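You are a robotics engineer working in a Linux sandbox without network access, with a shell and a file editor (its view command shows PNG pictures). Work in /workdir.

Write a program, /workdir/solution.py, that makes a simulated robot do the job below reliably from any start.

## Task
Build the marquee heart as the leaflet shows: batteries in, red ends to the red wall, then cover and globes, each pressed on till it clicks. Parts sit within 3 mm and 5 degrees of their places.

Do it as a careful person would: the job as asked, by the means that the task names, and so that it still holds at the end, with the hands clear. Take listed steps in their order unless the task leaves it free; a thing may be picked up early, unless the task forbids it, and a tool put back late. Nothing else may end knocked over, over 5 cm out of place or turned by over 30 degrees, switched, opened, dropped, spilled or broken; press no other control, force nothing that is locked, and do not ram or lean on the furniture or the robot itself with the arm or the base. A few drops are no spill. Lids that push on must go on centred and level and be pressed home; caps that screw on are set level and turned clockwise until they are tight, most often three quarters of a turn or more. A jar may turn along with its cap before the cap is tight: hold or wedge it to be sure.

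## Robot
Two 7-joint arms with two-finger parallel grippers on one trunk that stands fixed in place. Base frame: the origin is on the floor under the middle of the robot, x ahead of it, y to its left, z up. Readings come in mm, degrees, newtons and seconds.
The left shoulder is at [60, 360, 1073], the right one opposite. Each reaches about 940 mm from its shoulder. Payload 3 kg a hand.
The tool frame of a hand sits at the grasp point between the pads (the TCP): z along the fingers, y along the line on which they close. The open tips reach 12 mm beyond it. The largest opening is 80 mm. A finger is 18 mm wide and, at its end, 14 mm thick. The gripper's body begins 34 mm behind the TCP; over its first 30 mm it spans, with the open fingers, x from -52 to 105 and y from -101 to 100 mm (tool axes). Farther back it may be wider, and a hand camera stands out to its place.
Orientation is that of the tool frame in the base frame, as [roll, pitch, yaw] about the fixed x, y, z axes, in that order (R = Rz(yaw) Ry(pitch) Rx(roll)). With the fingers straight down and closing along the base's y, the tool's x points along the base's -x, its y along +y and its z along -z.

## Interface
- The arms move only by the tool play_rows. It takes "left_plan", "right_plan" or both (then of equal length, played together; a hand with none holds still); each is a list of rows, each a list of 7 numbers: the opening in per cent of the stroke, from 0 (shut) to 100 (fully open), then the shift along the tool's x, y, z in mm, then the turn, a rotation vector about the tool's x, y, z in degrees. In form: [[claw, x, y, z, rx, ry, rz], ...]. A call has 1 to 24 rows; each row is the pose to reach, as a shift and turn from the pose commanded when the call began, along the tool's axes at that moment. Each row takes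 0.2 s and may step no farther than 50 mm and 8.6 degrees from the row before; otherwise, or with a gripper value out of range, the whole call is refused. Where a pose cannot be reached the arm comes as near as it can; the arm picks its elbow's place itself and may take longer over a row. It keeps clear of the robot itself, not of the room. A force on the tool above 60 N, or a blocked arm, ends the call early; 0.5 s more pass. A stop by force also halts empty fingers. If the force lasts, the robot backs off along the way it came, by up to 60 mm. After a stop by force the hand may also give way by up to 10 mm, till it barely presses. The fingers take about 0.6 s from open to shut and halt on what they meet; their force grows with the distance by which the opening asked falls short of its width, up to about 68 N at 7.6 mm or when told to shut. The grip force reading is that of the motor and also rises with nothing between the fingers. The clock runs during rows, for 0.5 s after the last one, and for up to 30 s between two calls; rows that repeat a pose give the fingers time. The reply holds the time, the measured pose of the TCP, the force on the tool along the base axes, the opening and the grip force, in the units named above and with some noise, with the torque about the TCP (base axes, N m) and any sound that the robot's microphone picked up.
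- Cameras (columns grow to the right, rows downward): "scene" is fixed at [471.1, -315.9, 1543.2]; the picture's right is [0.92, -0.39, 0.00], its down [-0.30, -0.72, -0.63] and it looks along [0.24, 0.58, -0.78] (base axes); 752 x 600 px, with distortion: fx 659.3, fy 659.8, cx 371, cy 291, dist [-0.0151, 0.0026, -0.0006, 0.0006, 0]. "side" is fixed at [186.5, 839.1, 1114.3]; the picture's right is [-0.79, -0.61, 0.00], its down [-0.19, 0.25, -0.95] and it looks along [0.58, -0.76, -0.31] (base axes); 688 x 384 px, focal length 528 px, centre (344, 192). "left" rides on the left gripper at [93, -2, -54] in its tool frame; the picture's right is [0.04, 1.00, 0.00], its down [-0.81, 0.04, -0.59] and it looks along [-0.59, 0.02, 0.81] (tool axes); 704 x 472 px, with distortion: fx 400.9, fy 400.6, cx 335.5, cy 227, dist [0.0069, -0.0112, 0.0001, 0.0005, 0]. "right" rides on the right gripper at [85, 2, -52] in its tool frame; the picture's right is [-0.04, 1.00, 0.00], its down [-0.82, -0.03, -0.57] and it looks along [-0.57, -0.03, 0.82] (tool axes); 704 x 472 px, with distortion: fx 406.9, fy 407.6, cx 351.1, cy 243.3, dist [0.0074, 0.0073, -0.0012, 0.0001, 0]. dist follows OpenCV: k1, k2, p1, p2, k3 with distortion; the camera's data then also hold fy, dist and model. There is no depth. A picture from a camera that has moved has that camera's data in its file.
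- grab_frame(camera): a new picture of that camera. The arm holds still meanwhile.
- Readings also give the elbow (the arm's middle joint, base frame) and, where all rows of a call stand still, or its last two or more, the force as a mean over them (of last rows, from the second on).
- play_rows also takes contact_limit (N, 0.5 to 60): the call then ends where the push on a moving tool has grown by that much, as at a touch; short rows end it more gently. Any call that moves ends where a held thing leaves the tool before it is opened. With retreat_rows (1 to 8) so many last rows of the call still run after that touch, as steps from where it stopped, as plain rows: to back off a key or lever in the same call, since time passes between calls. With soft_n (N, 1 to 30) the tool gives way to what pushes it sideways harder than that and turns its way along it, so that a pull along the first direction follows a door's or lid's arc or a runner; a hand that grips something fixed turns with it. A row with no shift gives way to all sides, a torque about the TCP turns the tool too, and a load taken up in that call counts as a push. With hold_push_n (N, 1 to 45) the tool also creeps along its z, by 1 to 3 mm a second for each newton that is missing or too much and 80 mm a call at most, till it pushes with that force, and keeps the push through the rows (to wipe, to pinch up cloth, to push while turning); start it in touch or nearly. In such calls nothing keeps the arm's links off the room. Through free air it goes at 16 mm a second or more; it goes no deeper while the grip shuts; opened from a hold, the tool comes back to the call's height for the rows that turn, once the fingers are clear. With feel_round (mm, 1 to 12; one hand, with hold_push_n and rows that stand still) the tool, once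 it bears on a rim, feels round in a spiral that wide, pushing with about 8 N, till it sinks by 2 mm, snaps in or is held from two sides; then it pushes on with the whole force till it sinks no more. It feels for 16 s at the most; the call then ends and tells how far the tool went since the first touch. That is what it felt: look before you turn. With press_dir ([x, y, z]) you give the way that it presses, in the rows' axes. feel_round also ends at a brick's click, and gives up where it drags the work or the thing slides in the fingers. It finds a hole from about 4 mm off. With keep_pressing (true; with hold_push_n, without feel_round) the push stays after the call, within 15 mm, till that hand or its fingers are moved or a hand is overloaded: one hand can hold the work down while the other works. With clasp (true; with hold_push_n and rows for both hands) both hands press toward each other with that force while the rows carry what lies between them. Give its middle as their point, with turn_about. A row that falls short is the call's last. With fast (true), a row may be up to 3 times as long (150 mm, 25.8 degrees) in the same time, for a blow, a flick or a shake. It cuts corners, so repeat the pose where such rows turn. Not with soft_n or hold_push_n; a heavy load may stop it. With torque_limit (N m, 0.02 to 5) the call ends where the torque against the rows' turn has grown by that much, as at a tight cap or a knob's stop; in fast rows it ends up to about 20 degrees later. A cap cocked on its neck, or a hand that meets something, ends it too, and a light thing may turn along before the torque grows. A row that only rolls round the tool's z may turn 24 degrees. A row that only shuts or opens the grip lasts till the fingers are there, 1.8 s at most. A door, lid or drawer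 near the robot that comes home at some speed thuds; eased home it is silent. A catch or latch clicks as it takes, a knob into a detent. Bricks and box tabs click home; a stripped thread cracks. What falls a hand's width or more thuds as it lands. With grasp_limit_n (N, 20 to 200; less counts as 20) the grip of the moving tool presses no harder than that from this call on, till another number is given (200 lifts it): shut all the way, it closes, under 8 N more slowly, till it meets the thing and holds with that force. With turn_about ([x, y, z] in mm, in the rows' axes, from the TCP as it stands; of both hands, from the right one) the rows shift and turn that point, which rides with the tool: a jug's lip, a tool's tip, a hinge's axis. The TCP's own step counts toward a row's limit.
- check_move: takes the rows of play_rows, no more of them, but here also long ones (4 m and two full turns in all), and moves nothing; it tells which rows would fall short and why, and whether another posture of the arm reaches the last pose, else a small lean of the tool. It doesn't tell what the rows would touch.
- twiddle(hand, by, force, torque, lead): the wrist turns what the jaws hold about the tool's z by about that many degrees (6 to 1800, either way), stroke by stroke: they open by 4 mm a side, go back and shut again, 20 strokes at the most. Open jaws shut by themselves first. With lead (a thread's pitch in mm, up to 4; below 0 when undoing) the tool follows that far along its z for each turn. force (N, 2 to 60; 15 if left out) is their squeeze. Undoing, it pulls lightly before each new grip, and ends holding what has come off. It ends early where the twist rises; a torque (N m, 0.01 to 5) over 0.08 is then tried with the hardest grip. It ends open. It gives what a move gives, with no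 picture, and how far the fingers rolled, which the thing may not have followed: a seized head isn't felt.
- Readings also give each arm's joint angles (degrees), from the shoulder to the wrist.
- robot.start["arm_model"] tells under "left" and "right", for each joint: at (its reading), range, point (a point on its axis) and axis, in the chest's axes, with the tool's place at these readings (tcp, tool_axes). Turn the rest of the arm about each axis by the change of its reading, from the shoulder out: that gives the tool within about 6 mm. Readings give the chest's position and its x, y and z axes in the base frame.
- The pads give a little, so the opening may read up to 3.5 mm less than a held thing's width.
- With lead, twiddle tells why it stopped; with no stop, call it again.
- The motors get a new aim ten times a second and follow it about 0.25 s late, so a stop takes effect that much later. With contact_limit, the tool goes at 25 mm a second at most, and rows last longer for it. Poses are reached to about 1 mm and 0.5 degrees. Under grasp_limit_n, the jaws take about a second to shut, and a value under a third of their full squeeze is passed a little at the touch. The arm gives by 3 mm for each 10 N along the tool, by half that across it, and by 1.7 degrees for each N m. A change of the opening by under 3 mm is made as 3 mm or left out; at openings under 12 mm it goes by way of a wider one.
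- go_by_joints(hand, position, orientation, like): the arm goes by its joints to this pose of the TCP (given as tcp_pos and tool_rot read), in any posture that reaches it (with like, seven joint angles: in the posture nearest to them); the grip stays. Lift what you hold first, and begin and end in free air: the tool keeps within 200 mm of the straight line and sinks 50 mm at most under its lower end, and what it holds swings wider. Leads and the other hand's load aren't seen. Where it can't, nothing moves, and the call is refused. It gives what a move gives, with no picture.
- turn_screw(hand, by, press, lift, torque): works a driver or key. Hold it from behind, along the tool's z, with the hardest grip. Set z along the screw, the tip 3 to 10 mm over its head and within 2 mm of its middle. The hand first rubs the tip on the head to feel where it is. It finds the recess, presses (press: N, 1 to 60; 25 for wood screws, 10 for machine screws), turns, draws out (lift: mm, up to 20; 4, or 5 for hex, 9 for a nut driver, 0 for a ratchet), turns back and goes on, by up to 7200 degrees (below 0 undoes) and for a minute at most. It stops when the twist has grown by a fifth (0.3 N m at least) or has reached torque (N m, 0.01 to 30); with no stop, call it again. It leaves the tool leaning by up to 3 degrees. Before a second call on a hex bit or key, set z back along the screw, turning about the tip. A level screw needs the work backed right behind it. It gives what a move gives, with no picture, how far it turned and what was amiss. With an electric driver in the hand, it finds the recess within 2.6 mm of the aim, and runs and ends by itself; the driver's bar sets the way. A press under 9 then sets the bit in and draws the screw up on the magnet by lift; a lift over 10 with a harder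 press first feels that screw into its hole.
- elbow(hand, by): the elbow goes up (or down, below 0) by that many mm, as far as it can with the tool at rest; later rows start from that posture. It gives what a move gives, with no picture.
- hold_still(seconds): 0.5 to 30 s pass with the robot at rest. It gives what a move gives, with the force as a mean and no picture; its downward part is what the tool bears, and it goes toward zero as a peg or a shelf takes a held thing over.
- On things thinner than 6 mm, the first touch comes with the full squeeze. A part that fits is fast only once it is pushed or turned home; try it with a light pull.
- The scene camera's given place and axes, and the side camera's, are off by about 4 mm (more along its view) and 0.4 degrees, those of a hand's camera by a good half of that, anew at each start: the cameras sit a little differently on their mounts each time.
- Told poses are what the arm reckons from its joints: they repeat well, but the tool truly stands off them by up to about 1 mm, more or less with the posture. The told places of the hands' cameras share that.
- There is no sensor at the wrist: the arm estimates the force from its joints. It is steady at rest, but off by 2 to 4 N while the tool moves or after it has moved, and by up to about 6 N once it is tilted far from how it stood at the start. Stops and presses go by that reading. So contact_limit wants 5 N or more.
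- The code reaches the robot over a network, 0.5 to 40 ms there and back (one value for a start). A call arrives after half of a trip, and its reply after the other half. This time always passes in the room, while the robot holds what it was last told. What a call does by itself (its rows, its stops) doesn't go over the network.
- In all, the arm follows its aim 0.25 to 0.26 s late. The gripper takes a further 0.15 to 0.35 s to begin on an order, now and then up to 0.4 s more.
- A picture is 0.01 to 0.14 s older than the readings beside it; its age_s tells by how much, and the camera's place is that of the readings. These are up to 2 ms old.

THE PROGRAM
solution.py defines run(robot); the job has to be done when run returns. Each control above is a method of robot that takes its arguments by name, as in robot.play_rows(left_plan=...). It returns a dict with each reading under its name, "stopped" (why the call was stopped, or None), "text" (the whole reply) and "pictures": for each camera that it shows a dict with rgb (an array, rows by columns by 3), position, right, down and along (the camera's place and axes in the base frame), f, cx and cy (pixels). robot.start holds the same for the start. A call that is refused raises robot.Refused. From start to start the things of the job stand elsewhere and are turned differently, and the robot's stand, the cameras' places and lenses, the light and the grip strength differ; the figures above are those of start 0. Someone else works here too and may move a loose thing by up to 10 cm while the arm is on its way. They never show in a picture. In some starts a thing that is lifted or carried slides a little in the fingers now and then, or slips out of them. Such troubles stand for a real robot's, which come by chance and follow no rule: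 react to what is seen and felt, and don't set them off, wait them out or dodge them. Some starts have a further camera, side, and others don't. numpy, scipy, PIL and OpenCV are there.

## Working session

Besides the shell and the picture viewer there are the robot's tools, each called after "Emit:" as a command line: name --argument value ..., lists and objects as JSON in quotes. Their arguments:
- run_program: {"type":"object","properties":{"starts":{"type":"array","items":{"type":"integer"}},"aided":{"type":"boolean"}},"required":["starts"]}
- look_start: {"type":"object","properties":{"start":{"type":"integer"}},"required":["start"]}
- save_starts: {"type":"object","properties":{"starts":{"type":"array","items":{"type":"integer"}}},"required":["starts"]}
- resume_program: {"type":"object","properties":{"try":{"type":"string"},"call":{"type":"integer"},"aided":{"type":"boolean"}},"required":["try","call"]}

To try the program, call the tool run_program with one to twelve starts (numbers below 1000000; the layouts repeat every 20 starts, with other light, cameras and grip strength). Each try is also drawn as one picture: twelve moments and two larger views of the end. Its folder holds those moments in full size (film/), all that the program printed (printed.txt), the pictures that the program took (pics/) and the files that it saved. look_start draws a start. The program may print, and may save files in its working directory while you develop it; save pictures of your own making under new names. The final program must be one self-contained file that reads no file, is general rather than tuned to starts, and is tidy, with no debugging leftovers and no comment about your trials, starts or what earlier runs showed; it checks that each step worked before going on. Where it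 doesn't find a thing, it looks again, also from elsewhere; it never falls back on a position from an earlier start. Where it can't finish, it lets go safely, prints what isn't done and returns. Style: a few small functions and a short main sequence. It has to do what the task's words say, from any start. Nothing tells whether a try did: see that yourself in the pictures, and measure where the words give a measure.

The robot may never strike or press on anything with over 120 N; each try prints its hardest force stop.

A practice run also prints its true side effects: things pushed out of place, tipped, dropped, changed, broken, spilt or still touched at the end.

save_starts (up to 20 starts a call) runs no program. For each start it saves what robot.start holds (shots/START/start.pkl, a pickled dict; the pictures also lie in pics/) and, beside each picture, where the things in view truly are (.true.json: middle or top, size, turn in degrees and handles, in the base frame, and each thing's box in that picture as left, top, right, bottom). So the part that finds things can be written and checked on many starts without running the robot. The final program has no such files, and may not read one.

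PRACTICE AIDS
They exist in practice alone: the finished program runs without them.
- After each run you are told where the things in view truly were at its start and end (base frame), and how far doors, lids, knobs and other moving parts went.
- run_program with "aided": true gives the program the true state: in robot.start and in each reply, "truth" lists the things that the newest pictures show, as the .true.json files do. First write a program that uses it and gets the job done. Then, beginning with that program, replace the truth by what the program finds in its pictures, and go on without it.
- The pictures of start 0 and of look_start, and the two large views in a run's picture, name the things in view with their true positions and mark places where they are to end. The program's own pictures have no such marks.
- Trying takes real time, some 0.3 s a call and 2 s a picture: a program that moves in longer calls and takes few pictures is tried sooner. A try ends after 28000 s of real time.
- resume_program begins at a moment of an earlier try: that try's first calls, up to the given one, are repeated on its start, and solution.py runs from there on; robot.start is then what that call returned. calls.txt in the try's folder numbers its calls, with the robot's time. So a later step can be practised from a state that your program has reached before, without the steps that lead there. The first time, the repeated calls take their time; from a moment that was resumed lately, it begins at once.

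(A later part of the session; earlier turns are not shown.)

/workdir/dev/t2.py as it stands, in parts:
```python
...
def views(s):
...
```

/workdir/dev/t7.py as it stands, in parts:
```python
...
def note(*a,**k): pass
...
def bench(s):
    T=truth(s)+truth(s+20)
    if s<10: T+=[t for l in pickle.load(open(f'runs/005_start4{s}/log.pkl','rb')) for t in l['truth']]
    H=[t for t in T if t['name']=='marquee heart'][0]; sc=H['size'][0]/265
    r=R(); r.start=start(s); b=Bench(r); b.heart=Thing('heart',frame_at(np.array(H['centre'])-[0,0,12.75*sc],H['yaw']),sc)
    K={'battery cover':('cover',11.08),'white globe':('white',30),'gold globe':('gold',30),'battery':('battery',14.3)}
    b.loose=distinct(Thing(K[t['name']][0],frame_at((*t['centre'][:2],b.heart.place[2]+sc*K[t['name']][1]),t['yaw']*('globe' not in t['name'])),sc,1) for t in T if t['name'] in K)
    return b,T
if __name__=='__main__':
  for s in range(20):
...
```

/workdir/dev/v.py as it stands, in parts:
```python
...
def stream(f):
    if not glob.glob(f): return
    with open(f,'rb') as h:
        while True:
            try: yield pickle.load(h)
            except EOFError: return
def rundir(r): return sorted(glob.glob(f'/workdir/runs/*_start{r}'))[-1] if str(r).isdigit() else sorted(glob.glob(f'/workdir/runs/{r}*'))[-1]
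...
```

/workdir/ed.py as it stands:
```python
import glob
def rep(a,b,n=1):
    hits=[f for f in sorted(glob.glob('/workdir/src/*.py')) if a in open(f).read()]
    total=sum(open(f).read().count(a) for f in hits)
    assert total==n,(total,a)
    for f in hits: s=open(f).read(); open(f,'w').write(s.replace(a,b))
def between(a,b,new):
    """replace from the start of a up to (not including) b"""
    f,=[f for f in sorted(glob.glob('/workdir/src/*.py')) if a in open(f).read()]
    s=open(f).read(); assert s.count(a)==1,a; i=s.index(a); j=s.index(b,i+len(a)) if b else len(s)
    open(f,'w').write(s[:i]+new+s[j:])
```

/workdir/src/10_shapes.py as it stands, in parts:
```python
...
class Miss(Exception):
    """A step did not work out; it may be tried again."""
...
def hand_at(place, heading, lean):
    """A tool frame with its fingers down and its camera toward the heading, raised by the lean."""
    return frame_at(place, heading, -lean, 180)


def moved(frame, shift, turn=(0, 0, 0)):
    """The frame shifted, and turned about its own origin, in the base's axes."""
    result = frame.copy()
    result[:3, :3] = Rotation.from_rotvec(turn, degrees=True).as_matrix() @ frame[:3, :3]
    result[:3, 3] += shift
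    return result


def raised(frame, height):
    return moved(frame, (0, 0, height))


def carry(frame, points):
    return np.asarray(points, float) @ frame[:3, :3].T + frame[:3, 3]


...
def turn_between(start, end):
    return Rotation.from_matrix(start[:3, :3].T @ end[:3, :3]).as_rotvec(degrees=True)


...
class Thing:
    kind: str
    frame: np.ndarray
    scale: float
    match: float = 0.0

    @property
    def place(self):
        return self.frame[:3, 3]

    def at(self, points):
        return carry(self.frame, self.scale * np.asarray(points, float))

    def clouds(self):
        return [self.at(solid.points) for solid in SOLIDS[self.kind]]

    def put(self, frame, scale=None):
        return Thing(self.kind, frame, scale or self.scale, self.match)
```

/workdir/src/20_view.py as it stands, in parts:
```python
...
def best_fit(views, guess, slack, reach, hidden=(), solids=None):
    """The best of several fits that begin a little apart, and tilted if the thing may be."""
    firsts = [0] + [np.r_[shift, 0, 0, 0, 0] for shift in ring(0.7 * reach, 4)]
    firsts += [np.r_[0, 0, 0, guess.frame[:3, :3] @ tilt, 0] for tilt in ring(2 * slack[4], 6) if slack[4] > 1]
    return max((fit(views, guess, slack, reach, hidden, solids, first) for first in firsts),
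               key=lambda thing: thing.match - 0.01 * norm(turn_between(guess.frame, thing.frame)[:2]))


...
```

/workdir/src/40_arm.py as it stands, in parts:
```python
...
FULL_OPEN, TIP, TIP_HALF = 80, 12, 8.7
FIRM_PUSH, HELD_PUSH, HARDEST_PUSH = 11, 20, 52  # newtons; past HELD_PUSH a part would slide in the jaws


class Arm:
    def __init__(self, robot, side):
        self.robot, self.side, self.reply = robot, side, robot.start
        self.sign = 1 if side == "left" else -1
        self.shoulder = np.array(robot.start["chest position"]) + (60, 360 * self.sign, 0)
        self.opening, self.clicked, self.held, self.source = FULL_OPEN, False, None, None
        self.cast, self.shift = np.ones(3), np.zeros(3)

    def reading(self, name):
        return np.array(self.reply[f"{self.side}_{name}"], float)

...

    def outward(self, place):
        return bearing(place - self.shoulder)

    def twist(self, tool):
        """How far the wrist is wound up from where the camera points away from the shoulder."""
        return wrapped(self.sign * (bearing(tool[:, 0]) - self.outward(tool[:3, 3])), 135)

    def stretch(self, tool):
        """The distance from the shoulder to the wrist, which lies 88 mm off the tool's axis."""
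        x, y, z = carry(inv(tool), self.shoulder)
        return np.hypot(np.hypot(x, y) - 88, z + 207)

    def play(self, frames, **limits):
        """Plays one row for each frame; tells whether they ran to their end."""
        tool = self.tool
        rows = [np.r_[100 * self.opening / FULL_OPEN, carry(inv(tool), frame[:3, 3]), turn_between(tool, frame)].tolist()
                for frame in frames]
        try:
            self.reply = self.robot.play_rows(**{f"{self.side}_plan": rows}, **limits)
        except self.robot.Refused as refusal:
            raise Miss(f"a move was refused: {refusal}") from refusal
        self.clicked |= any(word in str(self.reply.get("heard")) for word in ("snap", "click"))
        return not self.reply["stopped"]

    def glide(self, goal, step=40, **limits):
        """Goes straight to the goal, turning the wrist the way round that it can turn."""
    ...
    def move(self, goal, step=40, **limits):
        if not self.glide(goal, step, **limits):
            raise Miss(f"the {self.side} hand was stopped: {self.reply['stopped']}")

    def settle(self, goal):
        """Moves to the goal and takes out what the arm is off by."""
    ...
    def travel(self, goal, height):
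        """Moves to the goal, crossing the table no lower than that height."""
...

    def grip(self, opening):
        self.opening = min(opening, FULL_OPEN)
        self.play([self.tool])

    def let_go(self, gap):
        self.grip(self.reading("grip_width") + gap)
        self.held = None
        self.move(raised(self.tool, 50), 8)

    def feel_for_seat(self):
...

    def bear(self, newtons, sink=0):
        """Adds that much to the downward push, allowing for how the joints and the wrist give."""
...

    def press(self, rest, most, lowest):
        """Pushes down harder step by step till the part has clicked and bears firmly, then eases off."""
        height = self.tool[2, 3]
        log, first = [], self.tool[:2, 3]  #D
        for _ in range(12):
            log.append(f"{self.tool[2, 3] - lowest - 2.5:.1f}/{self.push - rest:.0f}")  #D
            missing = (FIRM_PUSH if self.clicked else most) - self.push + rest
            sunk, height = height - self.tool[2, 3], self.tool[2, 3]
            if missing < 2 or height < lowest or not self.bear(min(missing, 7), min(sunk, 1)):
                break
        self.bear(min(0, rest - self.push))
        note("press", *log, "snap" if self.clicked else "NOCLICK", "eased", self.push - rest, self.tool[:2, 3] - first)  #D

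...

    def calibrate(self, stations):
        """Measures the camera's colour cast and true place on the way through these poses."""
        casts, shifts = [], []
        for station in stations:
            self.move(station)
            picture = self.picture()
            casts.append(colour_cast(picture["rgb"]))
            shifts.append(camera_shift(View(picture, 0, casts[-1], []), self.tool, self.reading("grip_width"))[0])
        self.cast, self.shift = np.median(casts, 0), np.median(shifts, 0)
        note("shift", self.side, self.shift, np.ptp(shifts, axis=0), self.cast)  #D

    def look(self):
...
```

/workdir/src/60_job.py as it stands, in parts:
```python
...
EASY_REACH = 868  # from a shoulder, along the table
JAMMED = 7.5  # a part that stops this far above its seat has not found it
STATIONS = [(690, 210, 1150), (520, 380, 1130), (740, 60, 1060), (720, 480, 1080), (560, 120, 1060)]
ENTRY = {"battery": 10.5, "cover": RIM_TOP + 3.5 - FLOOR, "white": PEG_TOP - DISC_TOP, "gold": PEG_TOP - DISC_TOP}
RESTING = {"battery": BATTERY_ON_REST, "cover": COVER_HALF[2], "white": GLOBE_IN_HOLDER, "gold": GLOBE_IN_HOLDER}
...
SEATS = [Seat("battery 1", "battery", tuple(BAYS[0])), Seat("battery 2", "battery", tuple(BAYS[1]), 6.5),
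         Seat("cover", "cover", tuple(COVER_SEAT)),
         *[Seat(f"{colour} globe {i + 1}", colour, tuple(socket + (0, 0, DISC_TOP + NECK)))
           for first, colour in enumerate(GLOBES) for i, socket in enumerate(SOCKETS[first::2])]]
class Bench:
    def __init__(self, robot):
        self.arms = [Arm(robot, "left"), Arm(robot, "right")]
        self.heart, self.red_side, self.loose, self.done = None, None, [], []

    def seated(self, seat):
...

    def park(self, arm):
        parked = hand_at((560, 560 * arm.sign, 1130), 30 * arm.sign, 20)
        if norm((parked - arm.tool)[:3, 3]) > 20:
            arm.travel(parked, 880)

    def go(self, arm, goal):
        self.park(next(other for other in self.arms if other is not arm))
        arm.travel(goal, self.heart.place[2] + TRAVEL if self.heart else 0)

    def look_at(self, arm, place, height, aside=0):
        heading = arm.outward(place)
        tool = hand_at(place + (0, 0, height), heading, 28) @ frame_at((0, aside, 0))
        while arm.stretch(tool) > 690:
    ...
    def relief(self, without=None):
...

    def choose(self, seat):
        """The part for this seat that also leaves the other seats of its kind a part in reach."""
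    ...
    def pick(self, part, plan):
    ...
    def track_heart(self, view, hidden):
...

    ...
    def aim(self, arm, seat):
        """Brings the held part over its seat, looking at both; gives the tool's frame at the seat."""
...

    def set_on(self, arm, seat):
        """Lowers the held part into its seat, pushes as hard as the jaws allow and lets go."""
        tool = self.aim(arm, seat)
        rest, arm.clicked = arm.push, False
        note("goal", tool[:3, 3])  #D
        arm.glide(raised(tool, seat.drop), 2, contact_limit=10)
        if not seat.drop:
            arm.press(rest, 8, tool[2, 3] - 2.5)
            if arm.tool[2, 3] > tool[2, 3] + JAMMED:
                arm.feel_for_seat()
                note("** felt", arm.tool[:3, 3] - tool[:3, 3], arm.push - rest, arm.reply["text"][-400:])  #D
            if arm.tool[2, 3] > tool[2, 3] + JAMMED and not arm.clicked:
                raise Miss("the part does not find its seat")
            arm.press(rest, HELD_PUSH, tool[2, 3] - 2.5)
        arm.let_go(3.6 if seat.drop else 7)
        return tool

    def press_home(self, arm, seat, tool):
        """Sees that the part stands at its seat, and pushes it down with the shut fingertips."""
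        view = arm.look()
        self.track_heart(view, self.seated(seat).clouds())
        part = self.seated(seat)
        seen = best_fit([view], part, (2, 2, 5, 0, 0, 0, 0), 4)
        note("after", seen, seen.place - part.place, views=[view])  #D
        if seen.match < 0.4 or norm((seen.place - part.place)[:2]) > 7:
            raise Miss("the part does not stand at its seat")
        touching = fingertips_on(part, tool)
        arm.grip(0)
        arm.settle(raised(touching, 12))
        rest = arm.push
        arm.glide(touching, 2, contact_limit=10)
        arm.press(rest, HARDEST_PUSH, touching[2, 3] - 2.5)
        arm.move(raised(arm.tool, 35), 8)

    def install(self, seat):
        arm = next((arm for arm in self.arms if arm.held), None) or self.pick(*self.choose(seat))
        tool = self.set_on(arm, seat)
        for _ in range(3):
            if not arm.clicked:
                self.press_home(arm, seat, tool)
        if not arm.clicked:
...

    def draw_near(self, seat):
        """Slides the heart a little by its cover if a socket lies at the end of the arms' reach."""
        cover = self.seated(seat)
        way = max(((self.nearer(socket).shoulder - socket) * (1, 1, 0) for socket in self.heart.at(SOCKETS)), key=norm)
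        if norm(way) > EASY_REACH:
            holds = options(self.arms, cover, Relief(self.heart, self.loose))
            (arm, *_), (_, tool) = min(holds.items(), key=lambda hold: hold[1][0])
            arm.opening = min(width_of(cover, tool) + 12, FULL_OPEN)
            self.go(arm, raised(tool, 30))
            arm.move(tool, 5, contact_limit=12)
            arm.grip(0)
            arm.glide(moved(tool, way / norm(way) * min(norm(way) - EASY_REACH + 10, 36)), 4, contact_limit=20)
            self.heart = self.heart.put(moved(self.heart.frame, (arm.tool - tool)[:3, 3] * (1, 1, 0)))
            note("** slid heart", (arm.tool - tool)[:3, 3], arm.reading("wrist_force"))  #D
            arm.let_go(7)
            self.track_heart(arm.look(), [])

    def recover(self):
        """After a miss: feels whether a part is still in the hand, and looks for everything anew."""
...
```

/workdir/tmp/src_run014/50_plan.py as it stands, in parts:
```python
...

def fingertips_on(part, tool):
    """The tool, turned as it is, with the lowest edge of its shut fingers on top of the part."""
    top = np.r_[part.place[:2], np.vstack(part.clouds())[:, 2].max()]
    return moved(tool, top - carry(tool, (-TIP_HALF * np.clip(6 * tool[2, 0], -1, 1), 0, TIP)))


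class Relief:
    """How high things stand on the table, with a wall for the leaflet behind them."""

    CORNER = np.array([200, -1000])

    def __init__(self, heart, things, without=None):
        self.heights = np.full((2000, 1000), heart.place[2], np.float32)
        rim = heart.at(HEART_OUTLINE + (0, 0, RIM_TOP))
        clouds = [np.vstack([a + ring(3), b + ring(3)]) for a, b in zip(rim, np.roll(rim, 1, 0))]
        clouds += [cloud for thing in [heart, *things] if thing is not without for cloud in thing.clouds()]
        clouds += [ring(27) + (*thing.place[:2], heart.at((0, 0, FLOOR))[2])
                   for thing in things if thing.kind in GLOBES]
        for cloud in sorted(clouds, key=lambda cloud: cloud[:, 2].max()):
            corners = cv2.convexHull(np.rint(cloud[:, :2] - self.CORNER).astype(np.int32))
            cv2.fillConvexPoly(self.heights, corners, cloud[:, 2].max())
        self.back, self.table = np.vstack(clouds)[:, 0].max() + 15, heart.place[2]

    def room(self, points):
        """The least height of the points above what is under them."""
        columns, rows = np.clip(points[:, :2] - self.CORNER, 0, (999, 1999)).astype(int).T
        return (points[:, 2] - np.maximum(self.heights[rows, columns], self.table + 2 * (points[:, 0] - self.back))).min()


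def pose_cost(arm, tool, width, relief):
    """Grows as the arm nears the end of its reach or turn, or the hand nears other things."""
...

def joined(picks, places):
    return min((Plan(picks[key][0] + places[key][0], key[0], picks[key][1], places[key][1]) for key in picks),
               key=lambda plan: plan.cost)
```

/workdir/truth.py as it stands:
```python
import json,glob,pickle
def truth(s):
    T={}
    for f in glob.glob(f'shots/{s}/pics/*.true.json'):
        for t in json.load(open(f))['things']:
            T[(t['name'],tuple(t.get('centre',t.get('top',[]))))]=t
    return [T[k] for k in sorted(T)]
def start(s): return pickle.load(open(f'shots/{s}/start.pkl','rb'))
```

```bash
cd /workdir && python3 - <<'E'
import sys; sys.path.insert(0,'/workdir/dev')
from v import *
for r,h in (('014_start201','left'),('016_start214','left'),('016_start216','right'),('016_start220','left'),('016_start220','right')):
    print(r,h); last=None; k=0
    for x in stream(rundir(r)+'/views.pkl'):
        l=x[-1]; J=np.array(l[h+'_joint angles'])
        if last is None or abs(J-last)[[0,2]].max()>28 or (r.endswith('220') and x[0]<9 and abs(J-last).max()>5):
            print('  ',x[0],np.rint(l[h+'_tcp_pos']),np.rint(l[h+'_tool_rot'][1:]),np.rint(J),np.rint(l[h+'_elbow'])); k+=1; last=J
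        if k>6: break
E
```

```text
014_start201 left
   1 [ 620.  330. 1130.] [  0. 130.] [-28.   0.  31. 109.   0.  71. -47.] [ 144.  357. 1388.]
   10 [ 560.  560. 1129.] [-20.  30.] [ -59.  -16.   35.  131.   11.   43. -179.] [  88.  314. 1395.]
   11 [604. -99. 845.] [ 0. 81.] [-108.  -54.  138.   85.   40.   57.  -80.] [ 203.  100. 1209.]
   13 [737. 142. 823.] [ -0. -31.] [-140.  -51.  151.   86.   29.   50. -208.] [ 307.  201. 1216.]
   15 [563. -93. 845.] [ 0. 81.] [-98. -52. 132.  94.  46.  55. -82.] [ 163.   89. 1224.]
   17 [722. 117. 821.] [ -0. -31.] [-135.  -51.  149.   87.   32.   50. -208.] [ 296.  185. 1217.]
   54 [ 559.  560. 1130.] [-20.  30.] [ -83.  -26.   57.  130.   27.   46. -191.] [ 116.  256. 1377.]
016_start214 left
   1 [ 620.  330. 1130.] [  0. 130.] [  8.   0.  -5. 109.   0.  70. -47.] [ 143.  355. 1389.]
   26 [653. -47. 828.] [-20. -24.] [  38.   42.   -3.  102.   -6.   17. -163.] [ 279.  198. 1253.]
   28 [ 559.  560. 1128.] [-20.  30.] [  13.  -16.  -32.  131.  -17.   44. -159.] [  50.  407. 1396.]
   38 [685.  95. 828.] [-20. 126.] [ 49.  58. -35.  74.  20.  75. -39.] [ 294.  162. 1184.]
   48 [777. 260. 851.] [-20.  15.] [ 148.  -54. -132.   95.  -71.   43. -114.] [ 338.  458. 1213.]
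016_start216 right
   1 [ 560. -330. 1120.] [   0. -180.] [  0. -10.   3. 122.   1.  68.   3.] [  87. -355. 1398.]
   9 [649.  16. 915.] [-28.  26.] [  36.   29.   -4.  113.   -8.   10. -165.] [ 244. -232. 1310.]
   11 [ 560. -560. 1131.] [-20. -30.] [  16.  -16.  -34.  130.  -19.   44. -158.] [  49. -412. 1395.]
   21 [ 564. -267.  784.] [-12. -96.] [ 55.  35. -38. 130.  22.  29. -83.] [ 237. -198. 1295.]
   23 [ 690. -211. 1149.] [-33.   0.] [ 111.  -16.  -92.  115.  -42.   38. -138.] [ 169. -416. 1376.]
   24 [ 561. -558. 1130.] [-20. -30.] [  55.  -38.  -66.  127.  -49.   59. -138.] [  26. -541. 1343.]
   26 [ 562. -266.  832.] [-12.  -6.] [ 129.  -34. -124.  136.  -72.   29. -112.] [ 247. -485. 1310.]
016_start220 left
   1 [ 620.  330. 1130.] [ -0. 130.] [ -4.   0.   7. 109.  -0.  71. -47.] [ 144.  356. 1389.]
   2 [ 661.  400. 1130.] [-15.  80.] [ -6.   6.   6. 104. -16.  69. -94.] [ 174.  362. 1379.]
   3 [ 559.  560. 1130.] [-20.  30.] [ -11.  -14.  -10.  131.   -8.   42. -166.] [  61.  374. 1399.]
   7 [ 690.  211. 1150.] [-33.   0.] [   6.    1.    8.  117.  -16.   31. -154.] [ 145.  340. 1388.]
   8 [732.  67. 927.] [-28. -17.] [  12.   33.   11.  104.  -25.   17. -155.] [ 292.  294. 1294.]
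   19 [652. 428. 840.] [-12.  -6.] [ -23.   27.   15.  125.  -12.   18. -186.] [ 265.  425. 1319.]
   29 [862. 130. 834.] [-26. -12.] [   5.   61.   15.   68.  -28.   27. -160.] [ 372.  310. 1155.]
016_start220 right
   1 [ 559. -330. 1120.] [  0. 180.] [  7. -10.  -3. 123.  -1.  67.   4.] [  86. -362. 1399.]
   4 [ 620. -331. 1129.] [   0. -130.] [  8.   0.  -5. 110.   0.  70. -47.] [ 144. -355. 1389.]
   5 [ 660. -399. 1131.] [-15. -80.] [  6.   6.  -6. 103. -16.  69. -94.] [ 175. -356. 1379.]
   6 [ 559. -560. 1128.] [-20. -30.] [   0.  -15.  -20.  132.  -12.   42. -163.] [  55. -389. 1398.]
   25 [720.  76. 836.] [-20.  18.] [  34.   53.    0.   80.  -12.   29. -155.] [ 310. -193. 1200.]
   27 [ 557. -560. 1128.] [-20. -30.] [   8.  -16.  -28.  131.  -15.   44. -161.] [  51. -401. 1397.]
   53 [695. 147. 834.] [-31.  17.] [  49.   56.  -13.   80.   -8.   17. -145.] [ 275. -140. 1183.]
```

```bash
cd /workdir && cp -r src tmp/src_run016 && python3 - <<'E'
from ed import *
rep('''FIRM_PUSH, HELD_PUSH, HARDEST_PUSH = 11, 20, 52  # newtons; past HELD_PUSH a part would slide in the jaws


class Arm:
    def __init__(self, robot, side):
        self.robot, self.side, self.reply = robot, side, robot.start
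        self.sign = 1 if side == "left" else -1
        self.shoulder = np.array(robot.start["chest position"]) + (60, 360 * self.sign, 0)
        self.opening, self.clicked, self.held, self.source = FULL_OPEN, False, None, None
''','''EASY_POSTURE = [0, -15, -20, 130, -10, 42, -165]


class Link:
    """Calls the robot and counts the parts that were heard to click home and not to pop off."""

    def __init__(self, robot):
        self.robot, self.clicks = robot, 0

    def call(self, name, **arguments):
        try:
            reply = getattr(self.robot, name)(**arguments)
        except self.robot.Refused as refusal:
            raise Miss(f"a move was refused: {refusal}") from refusal
        heard = str(reply.get("heard"))
        self.clicks += heard.count("snap") - heard.count("pop")
        return reply


class Arm:
    def __init__(self, link, side):
        self.link, self.side, self.reply = link, side, link.robot.start
        self.sign = 1 if side == "left" else -1
        self.shoulder = np.array(self.reply["chest position"]) + (60, 360 * self.sign, 0)
        self.opening, self.held, self.source = FULL_OPEN, None, None
''')
between('''        try:
            self.reply = self.robot.play_rows(''','''        return not self.reply["stopped"]''','''        self.reply = self.link.call("play_rows", **{f"{self.side}_plan": rows}, **limits)
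''')
rep('''    def outward(self, place):''','''    @property
    def wound_up(self):
        return abs(self.reading("joint angles")[0]) > 75

    def outward(self, place):''')
rep('''    def grip(self, opening):''','''    def unwind(self):
        with suppress(Miss):
            self.reply = self.link.call("go_by_joints", hand=self.side, position=self.reading("tcp_pos").tolist(),
                                        orientation=self.reading("tool_rot").tolist(), like=EASY_POSTURE)
        note("** unwound", self.side, self.reading("joint angles"), self.reading("tcp_pos"))  #D

    def grip(self, opening):''')
rep('''        self.move(raised(self.tool, 50), 8)''','''        self.glide(raised(self.tool, 50), 8)''')
between('''    def press(self, rest, most, lowest):''','''    def calibrate(''','''    def press(self, most, lowest, clicks):
        """Pushes down harder step by step till the count of clicks reaches that number."""
        height = self.tool[2, 3]
        log, first = [], self.tool[:2, 3]  #D
        for _ in range(12):
            log.append(f"{self.tool[2, 3] - lowest - 2.5:.1f}/{self.push:.0f}")  #D
            missing, sunk, height = most - self.push, height - self.tool[2, 3], self.tool[2, 3]
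            if self.link.clicks >= clicks or missing < 2 or height < lowest:
                break
            if not self.bear(min(missing, 7), min(sunk, 1)):
                break
        note("press", *log, "snap" if self.link.clicks >= clicks else "NOCLICK", "eased", self.tool[:2, 3] - first)  #D

    def ease_to(self, push):
        if self.push > push + 1:
            self.bear(push - self.push)

    def picture(self):
        return self.link.call("grab_frame", camera=self.side)["pictures"][self.side]

''')
rep('''JAMMED = 7.5  # a part that stops this far above its seat has not found it
''','''JAMMED = 7.5  # a part that stops this far above its seat has not found it
HELD_PUSH, HARDEST_PUSH = 20, 52  # newtons; the jaws hold the first, the second takes the fingertips
''')
rep('''        self.arms = [Arm(robot, "left"), Arm(robot, "right")]
''','''        self.link = Link(robot)
        self.arms = [Arm(self.link, "left"), Arm(self.link, "right")]
''')
rep('''            arm.travel(parked, 880)

    def go(self, arm, goal):
        self.park(next(other for other in self.arms if other is not arm))
''','''            arm.travel(parked, 880)
        if arm.wound_up:
            arm.unwind()

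    def go(self, arm, goal):
        for other in self.arms:
            if other is not arm or arm.wound_up:
                self.park(other)
''')
between('''    def set_on(self, arm, seat):''','''    def draw_near(''','''    def set_on(self, arm, seat):
        """Lowers the held part into its seat, pushes as hard as the jaws allow and lets go."""
        tool = self.aim(arm, seat)
        rest, height, clicks = arm.push, tool[2, 3], self.link.clicks + 1
        note("goal", tool[:3, 3], "rest", rest)  #D
        arm.glide(raised(tool, seat.drop), 2, contact_limit=10)
        if not seat.drop:
            arm.press(rest + 8, height - 2.5, clicks)
            if arm.tool[2, 3] > height + JAMMED:
                arm.feel_for_seat()
                note("** felt", arm.tool[:3, 3] - tool[:3, 3], arm.push - rest)  #D
            if arm.tool[2, 3] > height + JAMMED and self.link.clicks < clicks:
                raise Miss("the part does not find its seat")
            arm.press(rest + HELD_PUSH, height - 2.5, clicks)
            arm.ease_to(rest + 5)
        arm.let_go(3.6 if seat.drop else 7)

    def press_home(self, seat):
        """Sees that the part stands at its seat, and pushes it down with the shut fingertips."""
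        arm, tool = pressing(self.arms, self.seated(seat), self.relief())
        arm.opening = 0
        self.go(arm, raised(tool, 40))
        view = arm.look()
        self.track_heart(view, self.seated(seat).clouds())
        part = self.seated(seat)
        seen = best_fit([view], part, (2, 2, 5, 0, 0, 0, 0), 4)
        note("after", seen, seen.place - part.place, arm.side, "lean", np.degrees(np.arcsin(tool[2, 0])), arm.twist(tool), arm.stretch(tool), views=[view])  #D
        if seen.match < 0.4 or norm((seen.place - part.place)[:2]) > 7:
            raise Miss("the part does not stand at its seat")
        touching = fingertips_on(part, tool)
        arm.settle(raised(touching, 12))
        rest = arm.push
        arm.glide(touching, 2, contact_limit=10)
        arm.press(rest + HARDEST_PUSH, touching[2, 3] - 2.5, clicks)
        arm.ease_to(rest)
        arm.glide(raised(arm.tool, 35), 8)

    def secure(self, seats):
        """Presses the newest part, and then any that may have popped off, till all have clicked."""
        for seat in seats[-1:] * 2 + [seat for seat in reversed(seats) if seat.kind != "battery"]:
            if self.link.clicks < len(seats):
                self.press_home(seat)
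        if self.link.clicks < len(seats):
            raise Miss("the part does not click home")
        self.done, self.link.clicks = seats, len(seats)

    def install(self, seat):
        arm = next((arm for arm in self.arms if arm.held), None) or self.pick(*self.choose(seat))
        self.set_on(arm, seat)
        self.secure([*self.done, seat])
        note("after snap")  #D

''')
rep('''        rest = arm.push
        arm.glide(touching''','''        rest, clicks = arm.push, self.link.clicks + 1
        arm.glide(touching''')
rep('''            self.track_heart(arm.look(), [])
''','''            self.track_heart(arm.look(), [])
        self.secure(self.done)
''')
between('''def fingertips_on(part, tool):''','''class Relief''','''def fingertips_on(part, tool):
    """The tool, turned as it is, with the lowest part of its shut fingers on top of the part."""
    top = np.r_[part.place[:2], np.vstack(part.clouds())[:, 2].max()]
    return moved(tool, top - carry(tool, (-TIP_HALF * np.clip(6 * tool[2, 0], -0.85, 0.85), 0, TIP)))


''')
rep('''def joined(picks, places):''','''def pressing(arms, part, relief):
    """The arm and the tool frame that set the fingertips on the part as squarely as they can."""
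    def cost(arm, tool):
        detour = norm((tool - arm.tool)[:3, 3]) / 200 + norm(turn_between(arm.tool, tool)) / 60
        return pose_cost(arm, raised(tool, 3), 0, relief) + 60 * tool[2, 0] + detour

    return min(((arm, fingertips_on(part, hand_at(part.place, heading, lean)))
                for arm, heading, lean in product(arms, range(0, 360, 15), range(0, 33, 4))), key=lambda way: cost(*way))


def joined(picks, places):''')
E
cat > dev/t16.py <<'E'
exec(open('dev/t7.py').read().split("if __name__")[0])
A=[]
for s in range(20):
    b,T=bench(s); b.red_side=0; out=[]; t0=time.time()
    if s==19: b.heart=b.heart.put(moved(b.heart.frame,(-30,12,0)))
    for seat in SEATS:
        part,p=b.choose(seat); b.loose.remove(part)
        for a in b.arms:
            t=raised(p.place,50) if a is p.arm else hand_at((560,560*a.sign,1130),30*a.sign,20)
            a.reply=dict(a.reply); a.reply[a.side+'_tcp_pos']=t[:3,3]; a.reply[a.side+'_tool_rot']=Rotation.from_matrix(t[:3,:3]).as_euler('xyz',degrees=True)
        t1=time.time(); a,t=pressing(b.arms,b.seated(seat),b.relief()); t1=time.time()-t1
        lean=np.degrees(np.arcsin(t[2,0])); A.append(lean)
        out.append(f"{'*' if a is not p.arm else ''}{lean:.0f}/{a.twist(t):.0f}/{a.stretch(t):.0f}/{pose_cost(a,raised(t,3),0,b.relief()):.0f}")
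        b.done.append(seat)
    print(s,*out,f'{t1:.2f}s')
print(np.unique(np.rint(A),return_counts=True))
E
python3 dev/t16.py
```

```text
0 0/166/647/2 0/168/642/2 -0/2/644/0 *0/39/632/0 20/1/690/1 0/43/653/0 0/13/547/0 -0/5/691/1 12/12/687/1 0/9/601/0 *0/34/582/0 0.11s
1 -0/3/628/0 -0/5/622/0 -0/4/624/0 0/19/664/0 12/4/697/4 0/30/636/0 *0/29/527/0 -0/7/672/0 4/14/695/3 0/11/584/0 0/21/560/0 0.11s
2 0/101/642/1 0/102/615/1 0/86/628/1 *-0/28/543/0 -0/18/636/0 0/10/680/0 0/18/686/0 0/7/582/0 0/50/696/3 12/14/691/1 0/17/611/0 0.11s
3 0/142/634/1 0/144/622/1 *0/38/627/0 0/18/620/0 16/9/688/1 0/19/652/0 *0/31/546/0 0/15/684/0 12/4/688/1 0/14/611/0 0/8/668/0 0.11s
4 0/60/563/0 0/59/538/0 0/59/550/0 0/11/470/0 -0/22/614/0 0/16/598/0 0/9/656/0 -0/23/540/0 0/57/646/0 0/22/607/0 0/18/500/0 0.11s
5 0/7/661/0 0/9/660/0 0/8/660/0 -0/13/646/0 *-0/35/556/0 -0/34/663/0 24/7/697/4 -0/19/662/0 0/16/605/0 12/3/697/4 12/12/689/1 0.11s
6 8/-4/692/2 0/101/686/1 *4/26/689/1 0/17/650/0 0/21/679/0 20/-5/693/2 4/3/693/2 0/11/655/0 20/6/690/1 24/5/697/3 -0/7/652/0 0.11s
7 0/79/686/1 0/78/658/1 -0/4/671/0 *0/33/583/0 *4/11/692/1 12/4/691/1 4/11/697/4 *0/38/637/0 20/8/698/4 24/-1/690/1 0/14/640/0 0.11s
8 -0/4/619/0 -0/3/593/0 -0/4/605/0 *0/31/522/0 0/18/644/0 0/20/658/0 0/12/670/0 0/9/673/0 -0/10/669/0 4/16/695/3 0/28/593/0 0.11s
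9 0/103/680/1 0/104/654/1 0/29/668/0 0/18/603/0 0/21/631/0 8/12/696/3 0/20/666/0 0/12/607/0 0/21/697/4 12/7/694/2 -0/10/619/0 0.11s
10 0/-6/696/4 0/115/672/1 *-0/40/684/1 0/13/609/0 0/16/661/0 12/7/697/4 8/7/690/1 *-0/37/626/0 12/3/694/2 32/9/691/1 -0/12/668/0 0.11s
11 *-0/37/601/0 0/143/681/2 0/8/587/0 0/12/639/0 0/14/607/0 *-0/37/639/0 -0/15/630/0 0/18/549/0 0/62/661/1 -0/14/695/3 0/13/564/0 0.11s
12 0/116/653/1 0/118/631/1 -0/16/673/0 -0/19/589/0 0/18/605/0 *-0/39/685/1 -0/8/670/0 0/10/578/0 0/19/674/0 16/10/689/1 0/17/651/0 0.11s
13 *4/11/689/1 0/-1/685/1 0/27/688/1 -0/16/618/0 0/19/656/0 12/10/697/4 0/21/695/3 0/10/630/0 12/5/687/1 24/7/688/1 -0/10/649/0 0.11s
14 0/148/671/1 0/150/659/2 0/74/663/1 -0/20/632/0 4/7/697/4 *0/40/687/1 -0/8/587/0 *-0/39/640/0 20/-5/693/2 0/21/648/0 0/18/626/0 0.11s
15 0/54/650/0 0/53/626/0 0/39/637/0 *0/35/564/0 0/15/594/0 -0/11/685/0 12/19/690/1 0/6/644/0 0/11/640/0 16/8/697/4 0/19/643/0 0.11s
16 0/2/673/0 0/4/665/0 0/71/616/1 0/10/646/0 0/19/670/0 0/29/685/1 -0/13/581/0 *-0/36/599/0 8/8/688/1 0/17/684/0 0/15/573/0 0.11s
17 0/119/677/1 0/120/655/1 0/119/665/1 *-0/34/599/0 -0/21/626/0 4/12/697/4 20/4/697/4 0/12/603/0 -0/22/695/3 28/-1/692/2 *-0/34/677/0 0.11s
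18 0/1/592/0 0/4/584/0 0/3/587/0 0/7/655/0 0/12/495/0 -0/28/603/0 0/18/695/2 0/12/691/1 -0/24/555/0 0/13/674/0 0/6/632/0 0.11s
19 4/23/690/1 0/145/687/2 0/54/693/2 -0/13/643/0 0/18/614/0 8/6/696/4 32/8/693/2 -0/18/687/1 0/17/678/0 32/6/702/10 4/-5/695/3 0.11s
(array([ 0.,  4.,  8., 12., 16., 20., 24., 28., 32.]), array([174,  11,   5,  13,   3,   6,   4,   1,   3]))
```

```bash
cd /workdir && python3 dev/v.py 016_start219 3 0.72 48 49 50 68 69 71
```

```text
(no output)
```

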